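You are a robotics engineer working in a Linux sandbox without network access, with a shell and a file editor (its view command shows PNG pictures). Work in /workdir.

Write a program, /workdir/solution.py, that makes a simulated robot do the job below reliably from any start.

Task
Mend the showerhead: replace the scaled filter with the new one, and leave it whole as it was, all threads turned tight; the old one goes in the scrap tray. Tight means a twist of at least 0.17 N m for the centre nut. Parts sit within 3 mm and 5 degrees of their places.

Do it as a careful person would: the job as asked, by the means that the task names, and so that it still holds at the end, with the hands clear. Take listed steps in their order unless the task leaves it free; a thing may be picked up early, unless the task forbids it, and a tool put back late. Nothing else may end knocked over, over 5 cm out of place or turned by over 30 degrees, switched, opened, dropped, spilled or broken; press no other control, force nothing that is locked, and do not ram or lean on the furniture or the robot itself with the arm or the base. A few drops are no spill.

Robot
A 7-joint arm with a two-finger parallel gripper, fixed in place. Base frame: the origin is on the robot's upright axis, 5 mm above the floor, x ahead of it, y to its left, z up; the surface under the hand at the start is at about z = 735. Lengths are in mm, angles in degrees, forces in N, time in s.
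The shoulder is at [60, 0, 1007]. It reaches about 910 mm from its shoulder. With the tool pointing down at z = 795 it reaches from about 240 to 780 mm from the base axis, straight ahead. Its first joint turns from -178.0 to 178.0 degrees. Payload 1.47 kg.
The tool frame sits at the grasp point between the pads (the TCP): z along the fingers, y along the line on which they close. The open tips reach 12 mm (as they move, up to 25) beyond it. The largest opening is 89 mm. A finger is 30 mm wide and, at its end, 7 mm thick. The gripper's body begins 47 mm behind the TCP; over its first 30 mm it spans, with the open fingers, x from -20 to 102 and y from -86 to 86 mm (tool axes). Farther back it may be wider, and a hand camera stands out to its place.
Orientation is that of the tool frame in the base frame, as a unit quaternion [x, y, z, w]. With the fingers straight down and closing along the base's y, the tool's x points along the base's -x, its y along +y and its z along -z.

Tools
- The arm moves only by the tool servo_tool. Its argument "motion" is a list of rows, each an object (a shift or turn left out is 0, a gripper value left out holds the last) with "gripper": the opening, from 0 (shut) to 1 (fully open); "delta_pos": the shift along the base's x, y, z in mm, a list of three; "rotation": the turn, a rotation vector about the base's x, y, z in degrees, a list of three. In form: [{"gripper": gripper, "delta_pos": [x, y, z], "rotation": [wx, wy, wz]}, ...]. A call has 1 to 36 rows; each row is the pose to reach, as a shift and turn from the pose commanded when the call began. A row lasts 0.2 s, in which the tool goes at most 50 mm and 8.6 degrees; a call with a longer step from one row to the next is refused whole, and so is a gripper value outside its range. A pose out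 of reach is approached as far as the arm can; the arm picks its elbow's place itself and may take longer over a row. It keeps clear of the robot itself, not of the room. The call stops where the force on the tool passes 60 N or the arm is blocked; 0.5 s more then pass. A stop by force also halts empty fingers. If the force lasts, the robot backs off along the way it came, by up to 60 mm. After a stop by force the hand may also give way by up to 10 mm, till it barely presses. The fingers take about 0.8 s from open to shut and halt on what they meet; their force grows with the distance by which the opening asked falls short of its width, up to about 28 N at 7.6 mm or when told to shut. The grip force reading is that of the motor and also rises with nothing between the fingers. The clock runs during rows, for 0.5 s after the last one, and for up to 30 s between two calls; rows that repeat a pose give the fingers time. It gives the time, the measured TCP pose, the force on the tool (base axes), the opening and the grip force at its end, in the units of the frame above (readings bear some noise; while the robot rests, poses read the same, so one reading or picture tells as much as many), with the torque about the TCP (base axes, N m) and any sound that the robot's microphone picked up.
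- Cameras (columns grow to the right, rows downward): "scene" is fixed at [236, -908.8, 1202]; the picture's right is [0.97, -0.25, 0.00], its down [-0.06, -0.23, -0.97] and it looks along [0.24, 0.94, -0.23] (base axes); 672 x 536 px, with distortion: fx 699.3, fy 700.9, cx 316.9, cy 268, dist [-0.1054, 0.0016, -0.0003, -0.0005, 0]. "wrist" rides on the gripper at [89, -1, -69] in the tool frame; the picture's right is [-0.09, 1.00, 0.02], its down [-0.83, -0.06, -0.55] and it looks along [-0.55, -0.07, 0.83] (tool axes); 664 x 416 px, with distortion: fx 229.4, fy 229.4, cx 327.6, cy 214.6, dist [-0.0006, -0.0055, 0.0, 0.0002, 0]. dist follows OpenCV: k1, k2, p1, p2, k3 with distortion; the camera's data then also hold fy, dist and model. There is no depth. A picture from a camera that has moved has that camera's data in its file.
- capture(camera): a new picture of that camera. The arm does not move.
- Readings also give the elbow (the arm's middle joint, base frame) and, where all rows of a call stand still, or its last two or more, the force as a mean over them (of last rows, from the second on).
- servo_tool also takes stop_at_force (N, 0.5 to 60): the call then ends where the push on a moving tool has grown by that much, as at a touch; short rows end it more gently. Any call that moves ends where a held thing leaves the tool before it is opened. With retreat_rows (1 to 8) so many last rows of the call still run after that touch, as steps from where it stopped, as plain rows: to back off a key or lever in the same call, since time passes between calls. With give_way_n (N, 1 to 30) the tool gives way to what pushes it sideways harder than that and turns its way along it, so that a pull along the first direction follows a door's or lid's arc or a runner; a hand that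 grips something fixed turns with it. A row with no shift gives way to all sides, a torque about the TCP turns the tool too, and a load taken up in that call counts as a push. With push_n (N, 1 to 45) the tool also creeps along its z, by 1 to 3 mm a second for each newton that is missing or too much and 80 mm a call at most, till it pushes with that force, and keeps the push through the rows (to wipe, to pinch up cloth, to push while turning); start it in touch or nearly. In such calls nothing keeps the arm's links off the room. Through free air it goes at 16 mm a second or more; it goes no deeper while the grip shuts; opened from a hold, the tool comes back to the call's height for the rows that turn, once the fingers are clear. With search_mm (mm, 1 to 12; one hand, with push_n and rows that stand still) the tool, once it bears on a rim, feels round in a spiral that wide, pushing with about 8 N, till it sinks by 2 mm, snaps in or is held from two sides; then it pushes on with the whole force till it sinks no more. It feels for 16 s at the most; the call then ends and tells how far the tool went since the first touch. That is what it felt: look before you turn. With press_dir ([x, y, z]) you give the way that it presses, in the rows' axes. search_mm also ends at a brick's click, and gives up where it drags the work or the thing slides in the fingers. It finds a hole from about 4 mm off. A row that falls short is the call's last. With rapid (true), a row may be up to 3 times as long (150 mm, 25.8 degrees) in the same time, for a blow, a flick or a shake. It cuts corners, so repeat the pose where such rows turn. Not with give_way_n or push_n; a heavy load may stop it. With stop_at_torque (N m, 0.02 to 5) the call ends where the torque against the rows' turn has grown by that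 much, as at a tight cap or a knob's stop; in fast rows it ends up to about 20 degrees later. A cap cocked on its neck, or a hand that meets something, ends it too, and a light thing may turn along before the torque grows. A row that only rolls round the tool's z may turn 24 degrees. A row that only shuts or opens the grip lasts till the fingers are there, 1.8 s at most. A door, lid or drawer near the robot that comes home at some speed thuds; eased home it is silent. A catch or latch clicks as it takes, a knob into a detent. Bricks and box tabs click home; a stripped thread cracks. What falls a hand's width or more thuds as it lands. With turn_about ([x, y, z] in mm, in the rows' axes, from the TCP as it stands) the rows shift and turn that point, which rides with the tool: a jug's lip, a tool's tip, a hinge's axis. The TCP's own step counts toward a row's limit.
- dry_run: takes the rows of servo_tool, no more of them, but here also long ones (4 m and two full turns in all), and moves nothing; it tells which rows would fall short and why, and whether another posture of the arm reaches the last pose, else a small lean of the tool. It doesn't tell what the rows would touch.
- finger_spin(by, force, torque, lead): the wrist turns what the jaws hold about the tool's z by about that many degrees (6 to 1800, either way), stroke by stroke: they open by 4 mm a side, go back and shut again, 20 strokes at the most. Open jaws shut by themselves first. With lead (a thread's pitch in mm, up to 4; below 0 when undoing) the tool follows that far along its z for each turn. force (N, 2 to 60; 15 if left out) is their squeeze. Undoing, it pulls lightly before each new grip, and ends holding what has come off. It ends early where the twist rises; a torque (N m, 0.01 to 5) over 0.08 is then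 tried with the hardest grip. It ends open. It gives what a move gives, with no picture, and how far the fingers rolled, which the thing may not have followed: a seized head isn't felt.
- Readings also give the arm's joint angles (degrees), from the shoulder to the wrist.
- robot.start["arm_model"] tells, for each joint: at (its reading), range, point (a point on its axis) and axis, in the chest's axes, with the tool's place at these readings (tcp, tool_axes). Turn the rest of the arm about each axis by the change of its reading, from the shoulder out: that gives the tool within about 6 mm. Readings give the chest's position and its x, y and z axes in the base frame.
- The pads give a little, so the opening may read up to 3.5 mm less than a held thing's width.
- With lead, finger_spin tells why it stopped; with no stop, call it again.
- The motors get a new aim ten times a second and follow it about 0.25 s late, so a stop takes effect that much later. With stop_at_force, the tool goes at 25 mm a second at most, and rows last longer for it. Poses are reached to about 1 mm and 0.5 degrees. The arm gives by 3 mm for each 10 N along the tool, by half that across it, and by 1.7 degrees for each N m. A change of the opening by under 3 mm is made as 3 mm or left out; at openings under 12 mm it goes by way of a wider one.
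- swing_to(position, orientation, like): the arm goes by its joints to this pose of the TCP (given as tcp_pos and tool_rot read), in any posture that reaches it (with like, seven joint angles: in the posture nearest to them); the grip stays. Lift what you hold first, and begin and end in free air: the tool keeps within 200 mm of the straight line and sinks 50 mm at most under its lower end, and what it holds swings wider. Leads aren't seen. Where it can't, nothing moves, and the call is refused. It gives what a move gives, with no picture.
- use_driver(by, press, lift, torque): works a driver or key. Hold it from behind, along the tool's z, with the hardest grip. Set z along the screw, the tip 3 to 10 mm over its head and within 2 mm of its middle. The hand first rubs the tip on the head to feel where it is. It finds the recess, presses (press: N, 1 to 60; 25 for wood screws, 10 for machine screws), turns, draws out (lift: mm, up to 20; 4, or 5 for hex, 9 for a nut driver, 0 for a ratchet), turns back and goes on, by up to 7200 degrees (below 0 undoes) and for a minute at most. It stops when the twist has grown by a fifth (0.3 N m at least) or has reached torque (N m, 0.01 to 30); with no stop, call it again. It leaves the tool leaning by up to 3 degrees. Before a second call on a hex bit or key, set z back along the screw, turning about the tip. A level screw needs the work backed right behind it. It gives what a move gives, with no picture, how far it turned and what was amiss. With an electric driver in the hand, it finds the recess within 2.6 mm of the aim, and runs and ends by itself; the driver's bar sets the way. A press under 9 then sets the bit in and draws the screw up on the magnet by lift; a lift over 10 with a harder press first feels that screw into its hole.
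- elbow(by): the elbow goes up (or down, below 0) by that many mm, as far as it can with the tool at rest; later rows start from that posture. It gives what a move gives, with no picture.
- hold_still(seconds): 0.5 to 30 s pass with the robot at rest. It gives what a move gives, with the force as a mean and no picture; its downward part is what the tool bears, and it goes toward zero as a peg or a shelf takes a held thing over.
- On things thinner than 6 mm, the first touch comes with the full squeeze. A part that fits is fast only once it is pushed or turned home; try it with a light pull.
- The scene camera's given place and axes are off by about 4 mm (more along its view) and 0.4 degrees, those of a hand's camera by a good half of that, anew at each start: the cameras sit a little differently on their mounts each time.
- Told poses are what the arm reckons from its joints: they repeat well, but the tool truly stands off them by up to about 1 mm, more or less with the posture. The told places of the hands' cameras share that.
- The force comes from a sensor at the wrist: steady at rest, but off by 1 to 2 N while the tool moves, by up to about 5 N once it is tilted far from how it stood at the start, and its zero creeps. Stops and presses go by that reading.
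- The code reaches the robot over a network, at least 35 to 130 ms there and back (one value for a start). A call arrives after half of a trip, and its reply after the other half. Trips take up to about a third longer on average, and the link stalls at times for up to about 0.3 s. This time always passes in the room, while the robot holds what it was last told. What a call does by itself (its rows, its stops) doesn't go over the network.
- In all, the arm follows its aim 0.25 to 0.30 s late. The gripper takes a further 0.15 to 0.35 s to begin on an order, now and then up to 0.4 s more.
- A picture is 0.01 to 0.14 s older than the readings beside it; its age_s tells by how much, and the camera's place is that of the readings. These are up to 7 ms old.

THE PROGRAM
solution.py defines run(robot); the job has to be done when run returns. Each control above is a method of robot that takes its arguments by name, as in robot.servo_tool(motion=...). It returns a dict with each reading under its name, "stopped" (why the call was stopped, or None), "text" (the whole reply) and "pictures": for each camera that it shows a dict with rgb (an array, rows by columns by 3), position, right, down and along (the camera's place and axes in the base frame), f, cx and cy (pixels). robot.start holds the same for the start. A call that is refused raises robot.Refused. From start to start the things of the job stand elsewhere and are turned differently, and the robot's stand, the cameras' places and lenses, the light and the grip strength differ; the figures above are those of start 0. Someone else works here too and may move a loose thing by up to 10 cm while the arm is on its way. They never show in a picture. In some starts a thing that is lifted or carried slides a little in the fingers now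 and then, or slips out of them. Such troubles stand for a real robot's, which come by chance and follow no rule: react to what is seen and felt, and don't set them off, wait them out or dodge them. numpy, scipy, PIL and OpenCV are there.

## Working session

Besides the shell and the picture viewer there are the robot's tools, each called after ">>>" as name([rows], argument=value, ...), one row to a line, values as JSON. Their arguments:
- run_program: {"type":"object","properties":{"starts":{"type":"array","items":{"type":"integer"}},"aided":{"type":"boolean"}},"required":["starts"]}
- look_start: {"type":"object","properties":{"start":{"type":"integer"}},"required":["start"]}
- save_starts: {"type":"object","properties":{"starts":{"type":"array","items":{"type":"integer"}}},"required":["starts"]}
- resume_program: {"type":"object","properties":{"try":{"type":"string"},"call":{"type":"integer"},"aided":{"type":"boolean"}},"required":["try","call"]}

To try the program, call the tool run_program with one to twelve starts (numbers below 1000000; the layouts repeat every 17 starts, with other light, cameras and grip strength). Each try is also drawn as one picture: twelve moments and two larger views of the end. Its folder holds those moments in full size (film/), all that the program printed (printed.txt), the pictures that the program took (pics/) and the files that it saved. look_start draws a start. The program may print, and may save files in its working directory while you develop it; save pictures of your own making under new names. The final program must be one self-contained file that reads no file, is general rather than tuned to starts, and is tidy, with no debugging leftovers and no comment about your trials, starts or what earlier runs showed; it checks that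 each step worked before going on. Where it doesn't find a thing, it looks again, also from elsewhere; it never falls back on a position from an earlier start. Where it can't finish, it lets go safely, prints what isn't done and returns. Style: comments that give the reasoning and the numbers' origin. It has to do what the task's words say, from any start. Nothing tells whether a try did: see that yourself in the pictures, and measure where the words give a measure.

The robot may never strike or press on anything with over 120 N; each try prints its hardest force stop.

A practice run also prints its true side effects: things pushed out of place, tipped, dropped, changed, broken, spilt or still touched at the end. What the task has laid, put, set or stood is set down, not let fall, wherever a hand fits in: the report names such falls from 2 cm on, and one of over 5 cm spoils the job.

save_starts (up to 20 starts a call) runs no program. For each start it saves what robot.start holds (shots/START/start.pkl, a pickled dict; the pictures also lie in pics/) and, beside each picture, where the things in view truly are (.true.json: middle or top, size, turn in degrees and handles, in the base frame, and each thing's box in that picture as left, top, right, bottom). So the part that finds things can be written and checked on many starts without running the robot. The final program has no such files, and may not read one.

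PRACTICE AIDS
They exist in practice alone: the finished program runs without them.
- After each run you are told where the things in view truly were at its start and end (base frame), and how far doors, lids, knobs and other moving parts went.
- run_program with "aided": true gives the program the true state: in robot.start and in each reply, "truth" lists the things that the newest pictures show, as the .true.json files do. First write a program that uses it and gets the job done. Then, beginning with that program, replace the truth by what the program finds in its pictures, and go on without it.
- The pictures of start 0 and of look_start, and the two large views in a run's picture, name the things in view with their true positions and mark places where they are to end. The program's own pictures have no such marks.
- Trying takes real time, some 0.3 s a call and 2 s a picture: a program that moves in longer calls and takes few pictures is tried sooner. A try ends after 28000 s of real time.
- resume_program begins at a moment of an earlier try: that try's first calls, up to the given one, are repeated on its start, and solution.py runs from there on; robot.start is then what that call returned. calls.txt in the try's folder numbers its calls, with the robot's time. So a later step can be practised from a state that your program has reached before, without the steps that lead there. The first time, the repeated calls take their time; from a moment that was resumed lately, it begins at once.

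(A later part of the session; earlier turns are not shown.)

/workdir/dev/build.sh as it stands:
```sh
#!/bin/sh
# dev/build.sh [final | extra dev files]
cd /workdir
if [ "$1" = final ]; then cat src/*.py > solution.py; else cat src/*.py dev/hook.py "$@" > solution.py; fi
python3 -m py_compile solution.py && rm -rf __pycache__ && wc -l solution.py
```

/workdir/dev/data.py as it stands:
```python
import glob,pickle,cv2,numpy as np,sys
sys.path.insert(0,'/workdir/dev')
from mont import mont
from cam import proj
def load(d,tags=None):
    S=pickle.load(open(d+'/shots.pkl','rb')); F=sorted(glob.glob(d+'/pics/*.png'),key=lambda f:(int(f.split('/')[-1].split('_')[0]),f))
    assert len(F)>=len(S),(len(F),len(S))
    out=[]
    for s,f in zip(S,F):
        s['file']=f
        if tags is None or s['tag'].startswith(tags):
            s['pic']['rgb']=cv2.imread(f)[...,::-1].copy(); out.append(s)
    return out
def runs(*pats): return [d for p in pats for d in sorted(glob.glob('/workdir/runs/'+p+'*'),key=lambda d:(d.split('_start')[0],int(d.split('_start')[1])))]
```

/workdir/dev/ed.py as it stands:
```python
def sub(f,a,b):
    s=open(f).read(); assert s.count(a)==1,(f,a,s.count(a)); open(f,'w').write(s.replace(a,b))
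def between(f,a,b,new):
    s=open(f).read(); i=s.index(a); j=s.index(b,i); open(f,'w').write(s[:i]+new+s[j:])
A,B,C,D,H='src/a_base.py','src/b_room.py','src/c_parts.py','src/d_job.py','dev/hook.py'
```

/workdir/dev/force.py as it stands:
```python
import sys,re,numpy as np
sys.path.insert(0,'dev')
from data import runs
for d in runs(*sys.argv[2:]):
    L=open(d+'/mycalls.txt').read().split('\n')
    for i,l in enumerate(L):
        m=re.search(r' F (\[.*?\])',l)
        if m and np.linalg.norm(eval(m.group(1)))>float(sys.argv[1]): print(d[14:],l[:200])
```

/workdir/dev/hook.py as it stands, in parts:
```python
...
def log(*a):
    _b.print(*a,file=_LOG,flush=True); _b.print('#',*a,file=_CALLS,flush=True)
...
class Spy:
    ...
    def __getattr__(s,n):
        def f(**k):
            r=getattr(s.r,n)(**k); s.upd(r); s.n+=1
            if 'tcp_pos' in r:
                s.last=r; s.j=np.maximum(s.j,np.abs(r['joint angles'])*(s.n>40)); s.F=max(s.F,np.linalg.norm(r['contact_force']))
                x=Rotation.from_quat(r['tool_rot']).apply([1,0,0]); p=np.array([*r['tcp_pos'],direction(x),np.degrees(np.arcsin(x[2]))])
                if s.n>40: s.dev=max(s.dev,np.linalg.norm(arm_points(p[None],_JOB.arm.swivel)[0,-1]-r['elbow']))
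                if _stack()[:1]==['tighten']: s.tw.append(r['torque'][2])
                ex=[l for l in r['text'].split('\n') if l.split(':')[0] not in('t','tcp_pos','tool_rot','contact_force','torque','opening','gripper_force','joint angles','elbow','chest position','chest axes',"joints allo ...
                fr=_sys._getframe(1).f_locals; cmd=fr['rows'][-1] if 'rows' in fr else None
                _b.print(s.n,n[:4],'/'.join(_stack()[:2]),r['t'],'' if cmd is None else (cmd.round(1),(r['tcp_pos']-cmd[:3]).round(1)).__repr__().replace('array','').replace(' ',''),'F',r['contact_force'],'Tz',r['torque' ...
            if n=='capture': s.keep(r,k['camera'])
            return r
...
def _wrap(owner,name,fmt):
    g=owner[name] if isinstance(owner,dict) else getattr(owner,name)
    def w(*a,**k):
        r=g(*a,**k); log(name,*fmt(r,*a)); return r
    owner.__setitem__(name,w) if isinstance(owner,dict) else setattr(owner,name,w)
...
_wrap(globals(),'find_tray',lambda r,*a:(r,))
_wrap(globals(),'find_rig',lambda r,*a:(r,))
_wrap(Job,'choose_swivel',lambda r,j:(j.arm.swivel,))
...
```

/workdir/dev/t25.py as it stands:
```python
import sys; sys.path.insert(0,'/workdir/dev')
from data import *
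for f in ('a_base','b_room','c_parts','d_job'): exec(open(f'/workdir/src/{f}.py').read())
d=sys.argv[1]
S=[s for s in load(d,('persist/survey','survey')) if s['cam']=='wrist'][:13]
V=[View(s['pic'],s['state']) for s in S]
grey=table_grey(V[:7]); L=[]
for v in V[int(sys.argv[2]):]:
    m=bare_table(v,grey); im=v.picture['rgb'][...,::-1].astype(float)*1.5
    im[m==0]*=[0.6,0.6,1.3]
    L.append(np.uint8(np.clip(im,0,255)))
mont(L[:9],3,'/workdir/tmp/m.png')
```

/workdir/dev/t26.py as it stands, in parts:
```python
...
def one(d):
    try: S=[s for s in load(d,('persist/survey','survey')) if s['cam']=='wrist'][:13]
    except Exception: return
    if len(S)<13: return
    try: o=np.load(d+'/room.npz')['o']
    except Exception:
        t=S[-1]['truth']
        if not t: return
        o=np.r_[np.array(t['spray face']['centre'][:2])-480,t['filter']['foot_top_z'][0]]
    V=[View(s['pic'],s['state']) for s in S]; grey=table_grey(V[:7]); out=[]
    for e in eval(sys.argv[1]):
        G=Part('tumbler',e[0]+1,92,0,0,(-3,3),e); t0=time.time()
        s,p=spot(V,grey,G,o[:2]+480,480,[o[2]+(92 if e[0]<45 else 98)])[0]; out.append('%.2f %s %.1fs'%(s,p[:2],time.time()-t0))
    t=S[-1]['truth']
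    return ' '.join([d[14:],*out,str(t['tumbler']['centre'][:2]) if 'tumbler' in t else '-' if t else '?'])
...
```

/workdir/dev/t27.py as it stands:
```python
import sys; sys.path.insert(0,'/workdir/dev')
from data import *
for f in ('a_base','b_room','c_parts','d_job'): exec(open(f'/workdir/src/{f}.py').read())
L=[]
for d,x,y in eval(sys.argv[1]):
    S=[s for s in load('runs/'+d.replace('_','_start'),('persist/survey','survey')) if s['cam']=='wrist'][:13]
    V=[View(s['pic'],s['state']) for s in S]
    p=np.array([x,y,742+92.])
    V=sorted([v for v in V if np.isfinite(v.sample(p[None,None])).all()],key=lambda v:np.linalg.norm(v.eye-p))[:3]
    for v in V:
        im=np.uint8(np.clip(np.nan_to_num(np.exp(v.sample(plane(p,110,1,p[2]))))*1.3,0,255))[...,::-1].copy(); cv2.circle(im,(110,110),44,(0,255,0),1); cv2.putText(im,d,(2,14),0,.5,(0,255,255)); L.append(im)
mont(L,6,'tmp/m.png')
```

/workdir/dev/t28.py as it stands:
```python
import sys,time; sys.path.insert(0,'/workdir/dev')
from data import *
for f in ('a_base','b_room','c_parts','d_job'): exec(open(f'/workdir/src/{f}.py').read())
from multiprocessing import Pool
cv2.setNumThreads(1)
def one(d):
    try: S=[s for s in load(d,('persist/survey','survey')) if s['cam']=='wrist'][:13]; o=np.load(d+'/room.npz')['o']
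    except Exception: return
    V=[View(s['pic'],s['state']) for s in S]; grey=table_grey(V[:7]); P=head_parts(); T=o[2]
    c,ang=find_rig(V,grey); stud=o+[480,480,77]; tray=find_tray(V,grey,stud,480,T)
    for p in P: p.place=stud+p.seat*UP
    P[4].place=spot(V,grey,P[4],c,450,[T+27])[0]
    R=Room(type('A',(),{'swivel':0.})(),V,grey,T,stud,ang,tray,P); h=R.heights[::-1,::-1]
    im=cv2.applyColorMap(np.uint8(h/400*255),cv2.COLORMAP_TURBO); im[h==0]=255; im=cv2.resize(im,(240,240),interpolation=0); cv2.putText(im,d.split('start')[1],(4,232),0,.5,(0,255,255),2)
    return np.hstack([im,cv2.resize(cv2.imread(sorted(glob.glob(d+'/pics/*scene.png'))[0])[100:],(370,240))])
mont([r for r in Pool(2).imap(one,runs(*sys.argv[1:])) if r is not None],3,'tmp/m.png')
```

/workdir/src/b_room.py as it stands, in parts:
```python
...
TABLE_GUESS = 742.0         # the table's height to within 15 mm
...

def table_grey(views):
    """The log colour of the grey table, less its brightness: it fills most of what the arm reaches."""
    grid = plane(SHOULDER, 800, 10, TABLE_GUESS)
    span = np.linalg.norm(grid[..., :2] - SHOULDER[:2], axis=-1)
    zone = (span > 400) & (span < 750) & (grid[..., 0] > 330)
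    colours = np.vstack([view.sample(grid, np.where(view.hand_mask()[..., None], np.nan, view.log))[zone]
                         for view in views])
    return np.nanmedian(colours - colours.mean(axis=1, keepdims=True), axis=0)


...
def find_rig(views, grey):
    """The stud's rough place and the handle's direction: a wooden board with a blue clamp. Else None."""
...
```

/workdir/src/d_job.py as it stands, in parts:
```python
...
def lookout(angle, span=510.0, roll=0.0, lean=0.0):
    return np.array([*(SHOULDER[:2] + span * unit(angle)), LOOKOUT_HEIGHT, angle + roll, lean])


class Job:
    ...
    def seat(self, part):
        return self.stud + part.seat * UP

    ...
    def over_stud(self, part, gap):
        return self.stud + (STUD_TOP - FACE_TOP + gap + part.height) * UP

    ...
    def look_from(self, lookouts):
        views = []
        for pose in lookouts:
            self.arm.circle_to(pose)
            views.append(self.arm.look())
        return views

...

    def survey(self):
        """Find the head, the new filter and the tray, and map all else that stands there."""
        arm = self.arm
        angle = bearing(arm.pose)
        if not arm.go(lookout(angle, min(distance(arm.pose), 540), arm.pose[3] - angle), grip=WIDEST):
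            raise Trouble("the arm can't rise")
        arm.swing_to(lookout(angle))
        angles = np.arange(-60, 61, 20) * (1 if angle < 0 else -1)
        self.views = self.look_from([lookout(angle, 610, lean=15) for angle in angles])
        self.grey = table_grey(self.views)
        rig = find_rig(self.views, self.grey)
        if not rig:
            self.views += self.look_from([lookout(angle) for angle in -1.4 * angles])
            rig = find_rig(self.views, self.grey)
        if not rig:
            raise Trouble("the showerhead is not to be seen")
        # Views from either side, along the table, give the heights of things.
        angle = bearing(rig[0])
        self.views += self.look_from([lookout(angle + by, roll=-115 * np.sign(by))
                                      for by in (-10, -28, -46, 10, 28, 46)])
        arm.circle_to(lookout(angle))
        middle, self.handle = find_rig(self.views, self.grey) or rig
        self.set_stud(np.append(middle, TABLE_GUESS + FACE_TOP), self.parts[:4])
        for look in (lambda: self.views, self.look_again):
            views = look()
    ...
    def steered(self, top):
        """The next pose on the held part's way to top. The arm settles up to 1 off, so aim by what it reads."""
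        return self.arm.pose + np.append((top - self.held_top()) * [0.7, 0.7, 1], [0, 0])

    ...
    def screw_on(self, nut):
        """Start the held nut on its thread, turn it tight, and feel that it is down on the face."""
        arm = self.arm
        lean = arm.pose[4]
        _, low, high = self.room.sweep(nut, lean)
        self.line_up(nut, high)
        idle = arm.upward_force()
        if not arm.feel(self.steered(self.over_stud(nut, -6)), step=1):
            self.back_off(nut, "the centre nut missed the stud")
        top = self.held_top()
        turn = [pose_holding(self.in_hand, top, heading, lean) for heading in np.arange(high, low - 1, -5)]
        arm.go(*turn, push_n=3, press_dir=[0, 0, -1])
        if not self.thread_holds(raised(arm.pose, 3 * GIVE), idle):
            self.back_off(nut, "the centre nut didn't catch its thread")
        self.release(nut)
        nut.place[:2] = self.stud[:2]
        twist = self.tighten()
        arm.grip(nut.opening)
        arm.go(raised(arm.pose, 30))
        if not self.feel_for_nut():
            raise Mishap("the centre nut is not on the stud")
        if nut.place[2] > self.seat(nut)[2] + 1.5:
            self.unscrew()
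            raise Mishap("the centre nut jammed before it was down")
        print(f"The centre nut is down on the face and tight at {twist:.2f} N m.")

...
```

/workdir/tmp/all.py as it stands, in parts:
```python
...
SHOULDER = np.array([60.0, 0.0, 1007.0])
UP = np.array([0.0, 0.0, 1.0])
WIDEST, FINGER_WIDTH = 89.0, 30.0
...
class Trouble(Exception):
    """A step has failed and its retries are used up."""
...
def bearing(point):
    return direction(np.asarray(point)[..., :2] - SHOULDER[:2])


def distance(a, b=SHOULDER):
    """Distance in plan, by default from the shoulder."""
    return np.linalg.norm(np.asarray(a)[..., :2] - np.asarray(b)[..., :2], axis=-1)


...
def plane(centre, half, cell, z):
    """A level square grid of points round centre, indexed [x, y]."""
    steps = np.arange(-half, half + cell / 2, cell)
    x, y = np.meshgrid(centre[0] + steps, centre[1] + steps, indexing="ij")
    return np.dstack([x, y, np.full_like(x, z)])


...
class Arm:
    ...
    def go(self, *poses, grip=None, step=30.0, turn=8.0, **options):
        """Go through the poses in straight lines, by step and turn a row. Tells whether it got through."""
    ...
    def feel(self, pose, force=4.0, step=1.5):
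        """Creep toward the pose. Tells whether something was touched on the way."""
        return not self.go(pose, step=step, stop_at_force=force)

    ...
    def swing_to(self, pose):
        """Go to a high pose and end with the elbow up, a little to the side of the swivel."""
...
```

View /workdir/tmp/m.png

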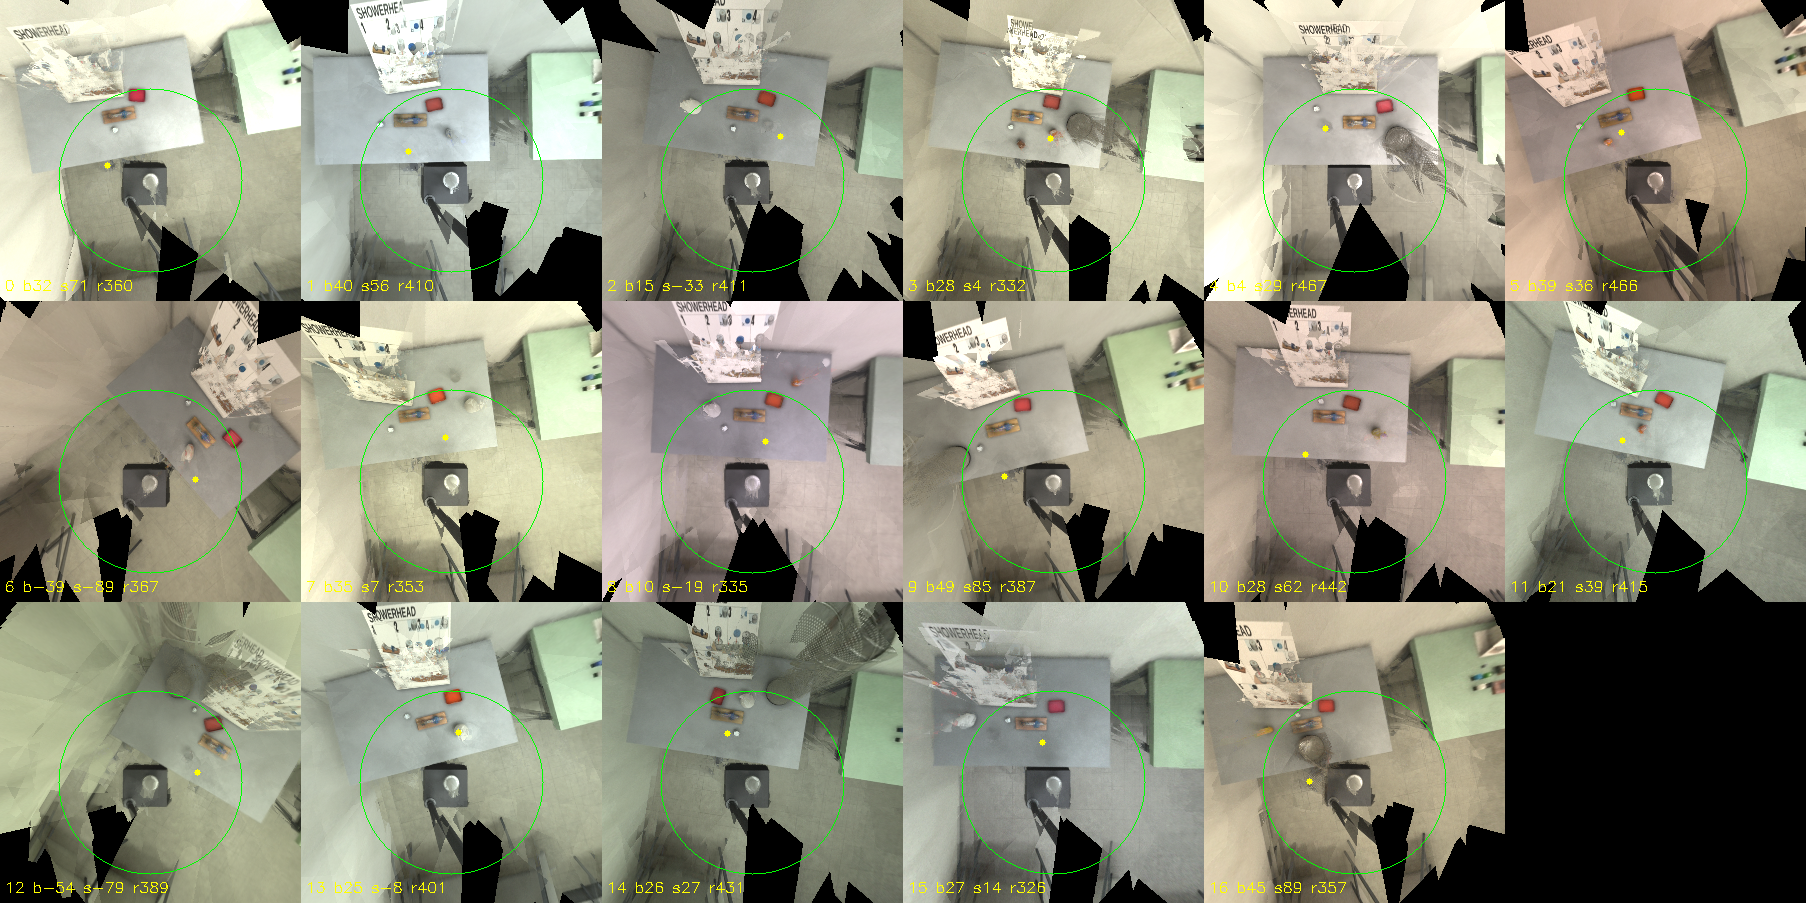

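```bash
cd /workdir && python3 - <<'E'
exec(open('dev/ed.py').read())
s=open(D).read()
a=s.index('    def survey(self):'); b=s.index('        # Views from either side, along the table')
s=s[:a]+'''    def glance_round(self):
        """Find the rig roughly by turning the hand on the spot, close in: there may be a wall beside the table."""
        arm, views = self.arm, []
        start = bearing(arm.pose)
        if not arm.go(lookout(start, min(distance(arm.pose), 540), arm.pose[3] - start), grip=WIDEST):
            raise Trouble("the arm can't rise")
        for angle in start - np.copysign(30, start) * np.array([0, 1, 2, -1, 3, 4]):
            arm.swing_to(lookout(angle))
            views += self.look_from([lookout(angle, roll=roll) for roll in (-90, -135, 90, 135, 0)])
            rig = find_rig(views, table_grey(views, lookout(start / 2)))        # the table lies toward the front
            if rig:
                return rig
        raise Trouble("the showerhead is not to be seen")

    def survey(self):
        """Find the head, the new filter and the tray, and map all else that stands there."""
        arm, rig = self.arm, self.glance_round()
        angle = bearing(rig[0])
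        angles = angle + np.linspace(1, -1, 7) * np.copysign(54, bearing(arm.pose) - angle)
        arm.swing_to(lookout(angles[0]))
        self.views = self.look_from([lookout(angle, 610, lean=15) for angle in angles])
        self.grey = table_grey(self.views, lookout(angle))
        rig = find_rig(self.views, self.grey) or rig
'''+s[b:]
open(D,'w').write(s)
sub(B,'''def table_grey(views):
    """The log colour of the grey table, less its brightness: it fills most of what the arm reaches."""
    grid = plane(SHOULDER, 800, 10, TABLE_GUESS)
    span = np.linalg.norm(grid[..., :2] - SHOULDER[:2], axis=-1)
    zone = (span > 400) & (span < 750) & (grid[..., 0] > 330)
''','''def table_grey(views, middle):
    """The log colour of the grey table, less its brightness: it fills most of the space round middle."""
    grid = plane(middle, 400, 10, TABLE_GUESS)
    zone = (distance(grid, middle) < 400) & (distance(grid) > 380) & (distance(grid) < 700)
''')
sub(H,"_wrap(globals(),'find_rig'","_wrap(globals(),'table_grey',lambda r,*a:(r*100,))\n_wrap(globals(),'find_rig'")
sub(H,"s.n>40); s.F","s.n>65); s.F"); sub(H,"if s.n>40:","if s.n>65:")
E
sed -i "s/if s\['cam'\]=='wrist'\]\[:13\]/if s['cam']=='wrist' and 'glance' not in s['tag']][:13]/" dev/t25.py dev/t26.py dev/t27.py dev/t28.py dev/t29.py dev/t1.py
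cat > dev/extra_survey.py <<'E'
_steps=Job.steps
Job.steps=lambda s:_steps(s)[:1]
def print(*a): log('PRINT',*a)
E
dev/build.sh
```

```text
1635 solution.pyTraceback (most recent call last):
  File "<stdin>", line 40, in <module>
  File "<string>", line 2, in sub
AssertionError: ('dev/hook.py', 's.n>40); s.F', 0)
```

>>> run_program(starts=[135,136,137,138,139,140,141,142,143,144,145,148])

```text
start 135: the program ran to its end; ended at 1409 s after 954 calls; force stops 0; side effects: none; picture: runs/030_start135/film.png
truly, at the start (base frame, mm): filter middle [596.0, 446.0, 758.0], turned 101.0 degrees; spray face middle [507.0, 442.0, 805.0], turned -79.0 degrees; centre nut middle [507.0, 442.0, 825.0], turned -79.0 degrees; scrap top [667.0, 220.0, 749.0], turned -88.0 degrees; emptied perforated bin middle [323.0, 379.0, 925.0], turned 40.0 degrees; toilet roll middle [487.0, 143.0, 794.0], turned 0.0 degrees; scrap tray middle [667.0, 220.0, 757.0], turned -88.0 degrees
truly, at the end (base frame, mm): spray face middle [507.0, 443.0, 805.0], turned -78.0 degrees; centre nut middle [507.0, 442.0, 825.0], turned -13.0 degrees; scaled filter middle [663.0, 224.0, 762.0], turned -79.0 degrees; scrap top [667.0, 220.0, 749.0], turned -88.0 degrees; emptied perforated bin middle [323.0, 379.0, 925.0], turned 40.0 degrees; leaflet middle [754.0, 561.0, 886.0], turned -91.0 degrees; toilet roll middle [487.0, 143.0, 794.0], turned 0.0 degrees; scrap tray middle [667.0, 220.0, 757.0], turned -88.0 degrees
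The centre nut is down on the face and tight at 0.29 N m.
The showerhead is mended.

start 136: the program ran to its end; ended at 953 s after 593 calls; force stops 0; side effects: none; picture: runs/030_start136/film.png
truly, at the start (base frame, mm): filter middle [464.0, 285.0, 749.0], turned -76.0 degrees; spray face middle [568.0, 317.0, 800.0], turned -80.0 degrees; centre nut middle [568.0, 317.0, 822.0], turned 40.0 degrees; scrap top [733.0, 103.0, 739.0], turned -93.0 degrees; brown bottle middle [438.0, 124.0, 796.0], turned 144.0 degrees; tumbler middle [531.0, -9.0, 781.0], turned 117.0 degrees
truly, at the end (base frame, mm): spray face middle [568.0, 317.0, 800.0], turned -80.0 degrees; centre nut middle [568.0, 317.0, 821.0], turned 25.0 degrees; scaled filter middle [732.0, 103.0, 753.0], turned -80.0 degrees; scrap top [733.0, 103.0, 739.0], turned -93.0 degrees; leaflet middle [803.0, 439.0, 876.0], turned -83.0 degrees; brown bottle middle [438.0, 124.0, 796.0], turned 144.0 degrees; scrap tray middle [733.0, 103.0, 747.0], turned -93.0 degrees; tumbler middle [531.0, -9.0, 781.0], turned 117.0 degrees
Mishap: the spreader disc slipped out of the fingers.
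The centre nut is down on the face and tight at 0.38 N m.
The showerhead is mended.

start 137: the program ran to its end; ended at 909 s after 551 calls; force stops 0; side effects: none; picture: runs/030_start137/film.png
truly, at the start (base frame, mm): filter middle [507.0, 559.0, 764.0], turned 5.0 degrees; spray face middle [539.0, 398.0, 815.0], turned -89.0 degrees; centre nut middle [539.0, 398.0, 837.0], turned 92.0 degrees; scrap top [662.0, 137.0, 754.0], turned -78.0 degrees
truly, at the end (base frame, mm): spray face middle [538.0, 398.0, 815.0], turned -89.0 degrees; centre nut middle [539.0, 398.0, 837.0], turned 132.0 degrees; scaled filter middle [664.0, 140.0, 768.0], turned -89.0 degrees; scrap top [662.0, 137.0, 754.0], turned -78.0 degrees; toilet roll middle [400.0, 253.0, 799.0], turned 34.0 degrees; scrap tray middle [662.0, 137.0, 762.0], turned -78.0 degrees; leaflet middle [879.0, 314.0, 886.0], turned -81.0 degrees
The centre nut is down on the face and tight at 0.44 N m.
The showerhead is mended.

start 138: the program ran to its end; ended at 911 s after 556 calls; force stops 0; side effects: none; picture: runs/030_start138/film.png
truly, at the start (base frame, mm): filter middle [478.0, 154.0, 759.0], turned 61.0 degrees; spray face middle [599.0, 147.0, 808.0], turned -98.0 degrees; centre nut middle [599.0, 147.0, 829.0], turned -166.0 degrees; scrap top [711.0, -109.0, 749.0], turned -109.0 degrees; toilet roll middle [409.0, -83.0, 794.0], turned 19.0 degrees
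truly, at the end (base frame, mm): spray face middle [600.0, 147.0, 808.0], turned -98.0 degrees; centre nut middle [599.0, 147.0, 829.0], turned 102.0 degrees; scaled filter middle [713.0, -108.0, 763.0], turned -98.0 degrees; scrap top [711.0, -109.0, 749.0], turned -109.0 degrees; shower gel bottle middle [685.0, 307.0, 838.0], turned -124.0 degrees; toilet roll middle [409.0, -83.0, 794.0], turned 19.0 degrees; leaflet middle [930.0, 169.0, 887.0], turned -91.0 degrees; scrap tray middle [711.0, -109.0, 757.0], turned -109.0 degrees
Mishap: the spreader disc slipped out of the fingers.
Mishap: the centre nut missed the stud.
The centre nut is down on the face and tight at 0.43 N m.
The showerhead is mended.

start 139: the program ran to its end; ended at 989 s after 587 calls; force stops 0; side effects: none; picture: runs/030_start139/film.png
truly, at the start (base frame, mm): filter middle [489.0, 339.0, 750.0], turned -103.0 degrees; spray face middle [579.0, 278.0, 798.0], turned -97.0 degrees; centre nut middle [579.0, 278.0, 819.0], turned 171.0 degrees; scrap top [684.0, 15.0, 741.0], turned -102.0 degrees; brown bottle middle [358.0, 264.0, 798.0], turned 140.0 degrees; junior shampoo bottle middle [520.0, 461.0, 840.0], turned -88.0 degrees
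truly, at the end (base frame, mm): spray face middle [579.0, 278.0, 798.0], turned -97.0 degrees; centre nut middle [579.0, 278.0, 819.0], turned 28.0 degrees; scaled filter middle [683.0, 18.0, 754.0], turned -97.0 degrees; scrap top [684.0, 15.0, 741.0], turned -102.0 degrees; junior shampoo bottle middle [520.0, 461.0, 840.0], turned -88.0 degrees; brown bottle middle [358.0, 264.0, 798.0], turned 140.0 degrees; leaflet middle [863.0, 114.0, 863.0], turned -100.0 degrees; scrap tray middle [684.0, 15.0, 750.0], turned -102.0 degrees
Mishap: the centre nut missed the stud.
Mishap: the centre nut missed the stud.
The centre nut is down on the face and tight at 0.39 N m.
The showerhead is mended.

start 140: the program ran to its end; ended at 747 s after 468 calls; force stops 0; side effects: none; picture: runs/030_start140/film.png
truly, at the start (base frame, mm): filter middle [631.0, 300.0, 755.0], turned 66.0 degrees; spray face middle [526.0, 32.0, 805.0], turned -90.0 degrees; centre nut middle [526.0, 32.0, 828.0], turned -45.0 degrees; scrap top [648.0, -238.0, 745.0], turned -80.0 degrees; tumbler middle [490.0, -456.0, 787.0], turned -11.0 degrees; scrap tray middle [648.0, -238.0, 753.0], turned -80.0 degrees
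truly, at the end (base frame, mm): spray face middle [526.0, 32.0, 805.0], turned -90.0 degrees; centre nut middle [526.0, 32.0, 827.0], turned 49.0 degrees; scaled filter middle [650.0, -236.0, 759.0], turned -90.0 degrees; scrap top [649.0, -238.0, 745.0], turned -80.0 degrees; brown bottle middle [449.0, 160.0, 802.0], turned -80.0 degrees; leaflet middle [850.0, 34.0, 876.0], turned -91.0 degrees; scrap tray middle [649.0, -238.0, 753.0], turned -80.0 degrees
The centre nut is down on the face and tight at 0.38 N m.
The showerhead is mended.

start 141: the program ran to its end; ended at 876 s after 549 calls; force stops 0; side effects: none; picture: runs/030_start141/film.png
truly, at the start (base frame, mm): filter middle [491.0, 596.0, 761.0], turned 42.0 degrees; spray face middle [541.0, 388.0, 812.0], turned -75.0 degrees; centre nut middle [541.0, 388.0, 836.0], turned -94.0 degrees; scrap top [746.0, 150.0, 751.0], turned -80.0 degrees; tumbler middle [460.0, 220.0, 793.0], turned 22.0 degrees
truly, at the end (base frame, mm): spray face middle [542.0, 388.0, 812.0], turned -80.0 degrees; centre nut middle [541.0, 388.0, 834.0], turned 151.0 degrees; scaled filter middle [748.0, 151.0, 765.0], turned -69.0 degrees; scrap top [746.0, 150.0, 751.0], turned -80.0 degrees; tumbler middle [460.0, 220.0, 793.0], turned 22.0 degrees; leaflet middle [792.0, 566.0, 873.0], turned -72.0 degrees; scrap tray middle [746.0, 150.0, 759.0], turned -80.0 degrees
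Mishap: the spreader disc has slid in the fingers.
The centre nut is down on the face and tight at 0.37 N m.
The showerhead is mended.

start 142: the program ran to its end; ended at 852 s after 532 calls; force stops 0; side effects: none; picture: runs/030_start142/film.png
truly, at the start (base frame, mm): filter middle [687.0, -298.0, 748.0], turned 24.0 degrees; spray face middle [508.0, -358.0, 798.0], turned -139.0 degrees; centre nut middle [508.0, -358.0, 821.0], turned 175.0 degrees; scrap top [407.0, -648.0, 739.0], turned -134.0 degrees; brown bottle middle [621.0, -102.0, 796.0], turned 127.0 degrees
truly, at the end (base frame, mm): spray face middle [509.0, -358.0, 798.0], turned -140.0 degrees; centre nut middle [508.0, -358.0, 820.0], turned 25.0 degrees; scaled filter middle [403.0, -647.0, 752.0], turned -140.0 degrees; scrap top [407.0, -648.0, 739.0], turned -134.0 degrees; brown bottle middle [621.0, -102.0, 796.0], turned 127.0 degrees; leaflet middle [806.0, -532.0, 874.0], turned -143.0 degrees; scrap tray middle [407.0, -648.0, 747.0], turned -134.0 degrees
Mishap: the spray face slipped out of the fingers.
Mishap: the spray face has slid in the fingers.
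The centre nut is down on the face and tight at 0.37 N m.
The showerhead is mended.

start 143: the program ran to its end; ended at 798 s after 495 calls; force stops 0; side effects: none; picture: runs/030_start143/film.png
truly, at the start (base frame, mm): filter middle [476.0, 479.0, 752.0], turned -162.0 degrees; spray face middle [581.0, 363.0, 799.0], turned -82.0 degrees; centre nut middle [581.0, 363.0, 821.0], turned -116.0 degrees; scrap top [739.0, 118.0, 743.0], turned -70.0 degrees; toilet roll middle [665.0, -155.0, 788.0], turned 35.0 degrees; scrap tray middle [739.0, 118.0, 751.0], turned -70.0 degrees
truly, at the end (base frame, mm): spray face middle [582.0, 364.0, 799.0], turned -82.0 degrees; centre nut middle [581.0, 363.0, 820.0], turned 20.0 degrees; scaled filter middle [742.0, 121.0, 756.0], turned -82.0 degrees; scrap top [739.0, 118.0, 743.0], turned -70.0 degrees; leaflet middle [787.0, 519.0, 877.0], turned -97.0 degrees; scrap tray middle [739.0, 118.0, 751.0], turned -70.0 degrees
The centre nut is down on the face and tight at 0.38 N m.
The showerhead is mended.

start 144: the program ran to its end; ended at 744 s after 472 calls; force stops 0; side effects: none; picture: runs/030_start144/film.png
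truly, at the start (base frame, mm): filter middle [490.0, 219.0, 748.0], turned 131.0 degrees; spray face middle [593.0, 90.0, 797.0], turned -93.0 degrees; centre nut middle [593.0, 90.0, 819.0], turned -169.0 degrees; scrap top [705.0, -170.0, 739.0], turned -107.0 degrees
truly, at the end (base frame, mm): spray face middle [594.0, 90.0, 797.0], turned -92.0 degrees; centre nut middle [593.0, 90.0, 818.0], turned -7.0 degrees; scaled filter middle [700.0, -166.0, 752.0], turned -93.0 degrees; scrap top [705.0, -170.0, 739.0], turned -107.0 degrees; toilet roll middle [627.0, 307.0, 784.0], turned 19.0 degrees; scrap tray middle [705.0, -170.0, 747.0], turned -107.0 degrees; leaflet middle [943.0, 143.0, 869.0], turned -89.0 degrees
The centre nut is down on the face and tight at 0.40 N m.
The showerhead is mended.

start 145: the program ran to its end; ended at 944 s after 555 calls; force stops 0; side effects: none; picture: runs/030_start145/film.png
truly, at the start (base frame, mm): filter middle [332.0, 577.0, 748.0], turned -81.0 degrees; spray face middle [471.0, 471.0, 798.0], turned -77.0 degrees; centre nut middle [471.0, 471.0, 822.0], turned -6.0 degrees; scrap top [670.0, 242.0, 738.0], turned -86.0 degrees; spray bottle middle [354.0, 296.0, 869.0], turned -26.0 degrees; scrap tray middle [670.0, 242.0, 746.0], turned -86.0 degrees
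truly, at the end (base frame, mm): spray face middle [471.0, 471.0, 798.0], turned -75.0 degrees; centre nut middle [471.0, 471.0, 820.0], turned -24.0 degrees; scaled filter middle [668.0, 245.0, 752.0], turned -77.0 degrees; scrap top [671.0, 242.0, 738.0], turned -86.0 degrees; spray bottle middle [354.0, 296.0, 869.0], turned -26.0 degrees; leaflet middle [792.0, 497.0, 868.0], turned -72.0 degrees; scrap tray middle [671.0, 242.0, 746.0], turned -86.0 degrees
Mishap: the spray face slipped out of the fingers.
The centre nut is down on the face and tight at 0.32 N m.
The showerhead is mended.

start 148: the program ran to its end; ended at 835 s after 514 calls; force stops 0; side effects: none; picture: runs/030_start148/film.png
truly, at the start (base frame, mm): filter middle [638.0, -349.0, 757.0], turned -148.0 degrees; spray face middle [389.0, -452.0, 806.0], turned -120.0 degrees; centre nut middle [389.0, -452.0, 827.0], turned -120.0 degrees; scrap top [527.0, -495.0, 748.0], turned -77.0 degrees; spray bottle middle [388.0, -256.0, 878.0], turned -68.0 degrees; tumbler middle [228.0, -312.0, 790.0], turned -144.0 degrees; scrap tray middle [527.0, -495.0, 756.0], turned -77.0 degrees
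truly, at the end (base frame, mm): spray face middle [388.0, -452.0, 806.0], turned -119.0 degrees; centre nut middle [389.0, -452.0, 827.0], turned 12.0 degrees; scaled filter middle [531.0, -498.0, 761.0], turned -121.0 degrees; scrap top [528.0, -495.0, 748.0], turned -77.0 degrees; spray bottle middle [388.0, -256.0, 878.0], turned -68.0 degrees; scrap tray middle [528.0, -495.0, 756.0], turned -77.0 degrees; tumbler middle [228.0, -312.0, 790.0], turned -144.0 degrees; leaflet middle [675.0, -623.0, 875.0], turned -123.0 degrees
The centre nut is down on the face and tight at 0.42 N m.
The showerhead is mended.
```

```bash
cd /workdir; mkdir -p bak/030; cp src/*.py bak/030/; sed -i 's/s.n>40/s.n>65/g' dev/hook.py; python3 dev/force.py 12 030 | head; for n in 138 139; do grep -n "missed" -B4 -A3 runs/030_start$n/mycalls.txt | cut -c1-200; done; for d in runs/030_*; do echo -n "${d#runs/030_start} $(grep -c find_rig $d/log.txt) "; grep SUM $d/log.txt | cut -c5-140; done
```

```text
409-404 serv line_up/screw_on 640.5 (([599.1,146.6,862.7,95.3,0.]),([0.6,1.1,0.9])) F [0.0, 0.1, 0.2] Tz 0.0 o 24.0 j3 13.2
410-405 hold upward_force/screw_on 641.6  F [0.0, 0.2, 0.1] Tz 0.0 o 24.0 j3 13.2 mean force: [0.08, 0.16, 0.24]
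411-406 serv feel/screw_on 644.4 (([598.9,146.4,852.5,95.3,0.]),([0.1,0.7,2.5])) F [-1.5, -0.1, 2.5] Tz 0.01 o 24.0 j3 13.1
412-407 serv back_off/screw_on 646.4 (([598.9,146.4,872.8,95.3,0.]),([0.6,0.5,0.2])) F [0.3, 0.3, 0.1] Tz 0.0 o 24.0 j3 13.4
413:# PRINT Mishap: the centre nut missed the stud.
414-408 serv travel/set_down 649.8 (([497.1,189.6,809.,95.3,0.]),([0.5,0.3,0.1])) F [0.2, 0.0, 0.1] Tz 0.0 o 24.0 j3 16.1
415-409 serv feel/set_down 652.0 (([497.1,189.6,780.,95.3,0.]),([0.5,-0.2,0.3])) F [-0.3, 0.0, 0.3] Tz 0.01 o 24.0 j3 15.2
416-410 serv feel/set_down 654.2 (([497.1,189.6,766.,95.3,0.]),([0.7,0.3,8.])) F [0.1, 0.0, 0.8] Tz 0.0 o 24.0 j3 15.0
391-384 serv line_up/screw_on 605.5 (([577.8,278.5,852.5,108.2,0.]),([0.8,-0.2,0.])) F [0.3, -0.6, 0.6] Tz 0.01 o 23.7 j3 22.1
392-385 hold upward_force/screw_on 606.7  F [0.4, -0.7, 0.9] Tz 0.01 o 23.7 j3 22.1 mean force: [0.3, -0.78, 0.65]
393-386 serv feel/screw_on 609.5 (([577.8,278.7,842.4,108.2,0.]),([1.2,-0.6,-1.2])) F [1.0, -3.0, 0.2] Tz -0.01 o 23.7 j3 21.8
394-387 serv back_off/screw_on 610.8 (([577.8,278.7,865.6,108.2,0.]),([0.6,0.4,-0.])) F [-0.1, -0.5, 0.4] Tz 0.0 o 23.2 j3 22.5
395:# PRINT Mishap: the centre nut missed the stud.
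396-388 serv travel/set_down 615.1 (([476.4,338.3,799.1,118.2,0.]),([0.8,-0.3,-0.6])) F [0.3, -1.0, 0.5] Tz -0.01 o 23.2 j3 25.3
397-389 serv feel/set_down 617.4 (([476.4,338.3,770.1,118.2,0.]),([1.,0.2,-0.1])) F [0.0, -0.7, 0.8] Tz 0.0 o 23.2 j3 23.8
398-390 serv feel/set_down 619.6 (([476.4,338.3,756.1,118.2,0.]),([0.6,0.2,6.3])) F [0.2, -1.0, 0.8] Tz -0.01 o 23.2 j3 23.4
--
435-429 serv line_up/screw_on 698.3 (([578.2,277.9,852.6,108.2,0.]),([0.,0.4,-0.3])) F [0.1, -0.8, 0.6] Tz 0.0 o 23.9 j3 33.6
436-430 hold upward_force/screw_on 699.4  F [0.3, -0.7, 0.4] Tz 0.0 o 23.9 j3 33.6 mean force: [0.03, -0.74, 0.68]
437-431 serv feel/screw_on 702.1 (([578.5,277.9,842.6,108.2,0.]),([0.1,0.2,1.])) F [-0.3, -1.4, 2.8] Tz 0.02 o 23.7 j3 33.2
438-432 serv back_off/screw_on 703.4 (([578.5,277.9,863.3,108.2,0.]),([-0.2,0.1,0.1])) F [-0.2, -0.8, 0.4] Tz -0.01 o 23.7 j3 33.9
439:# PRINT Mishap: the centre nut missed the stud.
440-433 serv travel/set_down 707.5 (([476.5,338.1,799.,118.2,0.]),([-0.,0.1,-0.5])) F [0.1, -1.0, 0.6] Tz 0.0 o 23.7 j3 35.6
441-434 serv feel/set_down 709.8 (([476.5,338.1,770.,118.2,0.]),([0.4,-0.2,-0.5])) F [0.0, -0.8, 0.4] Tz 0.0 o 23.7 j3 33.3
442-435 serv feel/set_down 711.9 (([476.5,338.1,756.,118.2,0.]),([0.8,-0.1,8.])) F [0.3, -0.8, 0.9] Tz -0.01 o 23.7 j3 32.9
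135 3 calls 954 t 1408.7 j [ 61.  99.  64. 121.] swivel 65 elbow 71 F 9 tw 31 [0.18, 0.13, 0.07, 0.16, 0.29, 0.36, 0.26]
136 3 calls 593 t 953.1 j [ 48.  39.  18. 121.] swivel 0 elbow 53 F 11 tw 7 [0.17, 0.18, 0.25, -0.02, 0.38, 0.36, 0.45]
137 3 calls 551 t 909.1 j [ 88.  31.  22. 118.] swivel 0 elbow 65 F 8 tw 5 [0.22, 0.36, 0.22, 0.44, 0.48]
138 3 calls 556 t 910.6 j [ 47.  40.  20. 122.] swivel 0 elbow 56 F 7 tw 14 [0.26, 0.24, 0.21, 0.27, 0.34, 0.43, 0.47]
139 3 calls 587 t 988.7 j [ 77.  56.  33. 118.] swivel 0 elbow 97 F 11 tw 11 [0.16, 0.24, 0.29, 0.3, 0.39, 0.42, 0.35]
140 3 calls 468 t 747.2 j [ 55.  39.  18. 141.] swivel 0 elbow 47 F 8 tw 12 [0.21, 0.12, 0.26, 0.26, 0.34, 0.38, 0.38]
141 3 calls 549 t 876.3 j [ 52.  43.  20. 122.] swivel 0 elbow 58 F 8 tw 10 [0.17, 0.17, 0.2, 0.31, 0.34, 0.37, 0.41]
142 3 calls 532 t 851.5 j [ 94.  38.  24. 121.] swivel 0 elbow 77 F 7 tw 5 [0.3, 0.31, 0.35, 0.37, 0.4]
143 3 calls 495 t 797.5 j [ 49.  43.  20. 122.] swivel 0 elbow 55 F 10 tw 11 [0.18, 0.21, 0.16, 0.32, 0.33, 0.38, 0.43]
144 3 calls 472 t 744.2 j [ 48.  39.  11. 122.] swivel 0 elbow 30 F 8 tw 4 [0.27, 0.38, 0.4, 0.46]
145 3 calls 555 t 943.7 j [ 78.  37.  20. 121.] swivel 0 elbow 61 F 12 tw 18 [0.3, 0.28, 0.25, 0.19, 0.14, 0.32, 0.49]
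148 3 calls 514 t 834.5 j [ 79.  39.  23. 119.] swivel 0 elbow 74 F 9 tw 7 [0.17, 0.24, 0.27, 0.26, 0.42, 0.41, 0.53]
```

```bash
cd /workdir && for d in runs/029_* runs/030_*; do echo -n "${d#*start} "; grep "feel/screw_on" $d/mycalls.txt | tail -1 | sed 's/.*((\[[^]]*\])//' | cut -c1-70 | tr '\n' ' '; grep "release centre nut" $d/log.txt | tail -1 | sed 's/.*over seat//; s/t [0-9.]*$//'; done
```

```text
117 ,([0.,-0.8,3.6])) F [0.2, -0.7, 0.1] Tz -0.03 o 24.9 j3 12.5  [-0.33  0.2   6.15] in hand [ 0.09  0.   12.87] 
124 ,([-0.7,0.5,3.9])) F [1.7, 0.8, -2.7] Tz -0.01 o 25.2 j3 26.2  [-0.22 -0.01  7.35] in hand [ 0.66  0.   12.36] 
125 ,([-0.7,-0.8,2.1])) F [1.0, -0.4, 0.1] Tz -0.01 o 25.2 j3 1.9  [0.21 0.29 4.2 ] in hand [ 0.63  0.   13.1 ] 
126 ,([0.1,0.3,3.])) F [0.5, 0.3, 0.0] Tz 0.01 o 23.5 j3 23.8  [-0.53  0.06  5.31] in hand [-0.52  0.   13.62] 
127 ,([0.3,0.8,1.6])) F [0.6, 0.7, 0.8] Tz 0.03 o 23.9 j3 12.5  [-0.07 -0.25  4.67] in hand [ 0.16  0.   12.58] 
128 ,([-0.3,-1.2,5.6])) F [0.2, 0.0, -0.2] Tz -0.01 o 25.6 j3 28.3  [-0.56 -0.72  6.83] in hand [ 0.79  0.   12.71] 
129 ,([-0.3,-0.6,4.])) F [-0.2, -0.1, 0.0] Tz 0.01 o 24.5 j3 23.3  [-0.23  0.63  6.52] in hand [ 0.79  0.   12.96] 
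130 ,([-0.8,0.7,3.2])) F [-0.6, -0.5, 0.6] Tz -0.01 o 24.5 j3 18.2  [ 0.07 -0.56  6.02] in hand [ 0.61  0.   12.76] 
131 ,([-0.1,0.3,3.4])) F [-0.3, 0.2, -0.5] Tz 0.02 o 24.8 j3 -8.9  [-0.22  0.08  4.  ] in hand [-0.01  0.   13.62] 
132 ,([0.,-0.,4.6])) F [-0.1, 0.3, 1.0] Tz 0.01 o 23.9 j3 15.2  [-0.14  0.43  5.29] in hand [-0.57  0.   13.31] 
133 ,([-0.8,0.2,3.9])) F [0.5, 1.1, 0.8] Tz 0.0 o 25.2 j3 24.1  [-0.12 -0.08  7.08] in hand [ 0.7   0.   12.82] 
134 ,([-0.5,-0.7,4.2])) F [-3.0, -1.8, 0.5] Tz -0.01 o 23.9 j3 17.3  [-0.66 -0.08  5.79] in hand [-0.42  0.   13.82] 
135 ,([0.2,0.6,3.8])) F [-0.2, -0.5, -0.4] Tz -0.02 o 23.9 j3 68.0  [ 0.2  -0.25  6.71] in hand [ 4.15  0.   16.92] 
136 ,([-0.7,-0.4,4.2])) F [0.1, 0.5, 0.7] Tz 0.02 o 24.9 j3 25.7  [-0.19  0.    7.26] in hand [ 0.81  0.   13.1 ] 
137 ,([-0.1,0.4,5.1])) F [0.3, -0.2, 0.5] Tz 0.01 o 25.6 j3 26.8  [-0.27 -0.37  7.41] in hand [-0.35  0.   12.19] 
138 ,([-0.2,1.4,2.])) F [-0.7, 0.4, 0.4] Tz 0.0 o 24.0 j3 3.5  [-0.05 -0.93  3.95] in hand [-0.69  0.   12.72] 
139 ,([0.1,-0.5,0.8])) F [-0.6, -2.0, 2.0] Tz 0.0 o 23.9 j3 36.3  [-0.33  0.6   3.98] in hand [ 0.01  0.   13.69] 
140 ,([0.9,0.7,5.9])) F [0.0, 0.4, 0.7] Tz 0.0 o 24.8 j3 -3.5  [-0.33 -0.98  6.3 ] in hand [-0.78  0.   12.26] 
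141 ,([-1.3,-0.5,3.9])) F [-1.7, -0.5, 0.9] Tz 0.01 o 25.5 j3 25.0  [-0.3  -0.88  7.09] in hand [ 0.37  0.   12.53] 
142 ,([0.2,-1.,1.2])) F [-0.2, 1.1, 1.6] Tz 0.01 o 24.8 j3 -5.5  [-0.44 -0.3   4.3 ] in hand [-0.63  0.   12.87] 
143 ,([0.8,-0.2,2.4])) F [0.3, -0.1, 0.6] Tz 0.0 o 23.4 j3 22.9  [-0.24  0.56  5.22] in hand [-0.8   0.   12.85] 
144 ,([-0.1,-0.,2.5])) F [-0.3, 0.0, 0.1] Tz -0.01 o 24.4 j3 12.9  [-0.08 -0.04  5.21] in hand [-0.06  0.   12.67] 
145 ,([-0.9,-1.9,4.5])) F [0.0, 0.1, 0.3] Tz 0.02 o 25.6 j3 21.0 hardest p  [-0.06 -0.54  6.73] in hand [ 1.73  0.   12.9 ] 
148 ,([-0.4,-0.2,2.9])) F [-0.3, -1.1, -0.6] Tz -0.01 o 23.9 j3 -7.4  [-0.05  0.12  4.84] in hand [ 0.47  0.   12.94] 
```

```bash
cd /workdir && python3 - <<'E'
exec(open('dev/ed.py').read())
sub(D,"arm.feel(self.steered(self.over_stud(nut, -6)), step=1)","arm.feel(self.steered(self.seat(nut) - UP), step=1)")
E
for n in 135 145; do grep -E "tighten" runs/030_start$n/mycalls.txt | grep -v -E "hold|elbo" | tail -44 | sed -E 's/^[0-9]+ serv ([a-z_]+)\/[a-z_]+ [0-9.]+ \(\(\[[^,]*,[^,]*,[^,]*,([^,]*),[^]]*\]\).* F (\[[^]]*\]) Tz ([-0-9.]+).*/\1 \2 \4/; s/tighten //' | tr '\n' '|'; echo; done; grep touch_head runs/030_start135/log.txt
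```

```text
roll_to -45.3 -0.01|roll_to -45.3 -0.03|roll_to -45.3 -0.02|roll_to -45.3 -0.03|roll_to -45.3 -0.05|roll_to -45.3 -0.04|roll_to -45.3 -0.02|roll_to -45.3 -0.03|roll_to -45.3 -0.03|roll_to -45.3 -0.05|roll_to -45.3 -0.04|roll_to -45.3 -0.05|roll_to -45.3 -0.12|-9.1 0.07|-12.1 0.13|-15.1 0.2|-18.1 0.23|-21.1 0.26|-24.1 0.29|-27.1 0.3|-30.1 0.16|-33.1 0.34|-36.1 0.28|-39.1 0.26|-42.1 0.22|-45.1 0.22|-48.1 0.18|11.7 0.2|8.7 0.14|5.7 0.02|2.7 0.18|-0.3 0.31|-3.3 0.29|-6.3 0.31|-9.3 0.26|-12.3 0.16|-15.3 0.14|-18.3 0.18|-21.3 0.13|-24.3 0.07|-27.3 0.16|-30.3 0.29|-33.3 0.36|-36.3 0.26|
roll_to 128.9 0.03|roll_to -41.1 0.05|roll_to 128.9 0.03|roll_to -41.1 0.05|roll_to 128.9 0.02|roll_to -41.1 0.05|roll_to 128.9 0.05|roll_to -41.1 0.05|roll_to 128.9 0.03|roll_to -41.1 0.05|roll_to 128.9 0.04|roll_to -41.1 0.03|roll_to 128.9 0.02|roll_to -41.1 0.06|roll_to 128.9 0.04|roll_to -41.1 0.06|roll_to 128.9 0.03|roll_to -41.1 0.05|roll_to 128.9 0.03|roll_to -41.1 0.06|roll_to 128.9 0.02|roll_to -41.1 0.04|roll_to 128.9 0.03|roll_to -41.1 0.05|roll_to 128.9 0.03|roll_to -41.1 -0.06|-13.4 0.51|-16.4 0.38|-19.4 0.31|-22.4 0.35|-25.4 0.3|-28.4 0.26|-31.4 0.21|-34.4 0.17|-37.4 0.23|-40.4 0.4|-43.4 0.44|125.9 0.3|122.9 0.28|119.9 0.25|116.9 0.19|113.9 0.14|110.9 0.32|107.9 0.49|
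touch_head 832.1465383649562 (-16.0, -35.0, 25.0)
touch_head 818.3454891162696 (-16.0, -35.0, 25.0)
touch_head 832.0465383649561 (-16.0, -45.278509582606716, 14.721490417393284)
touch_head 832.1465383649562 (-16.0, -45.278509582606716, 14.721490417393284)
```

```bash
cd /workdir && dev/build.sh
```

```text
1635 solution.py
```

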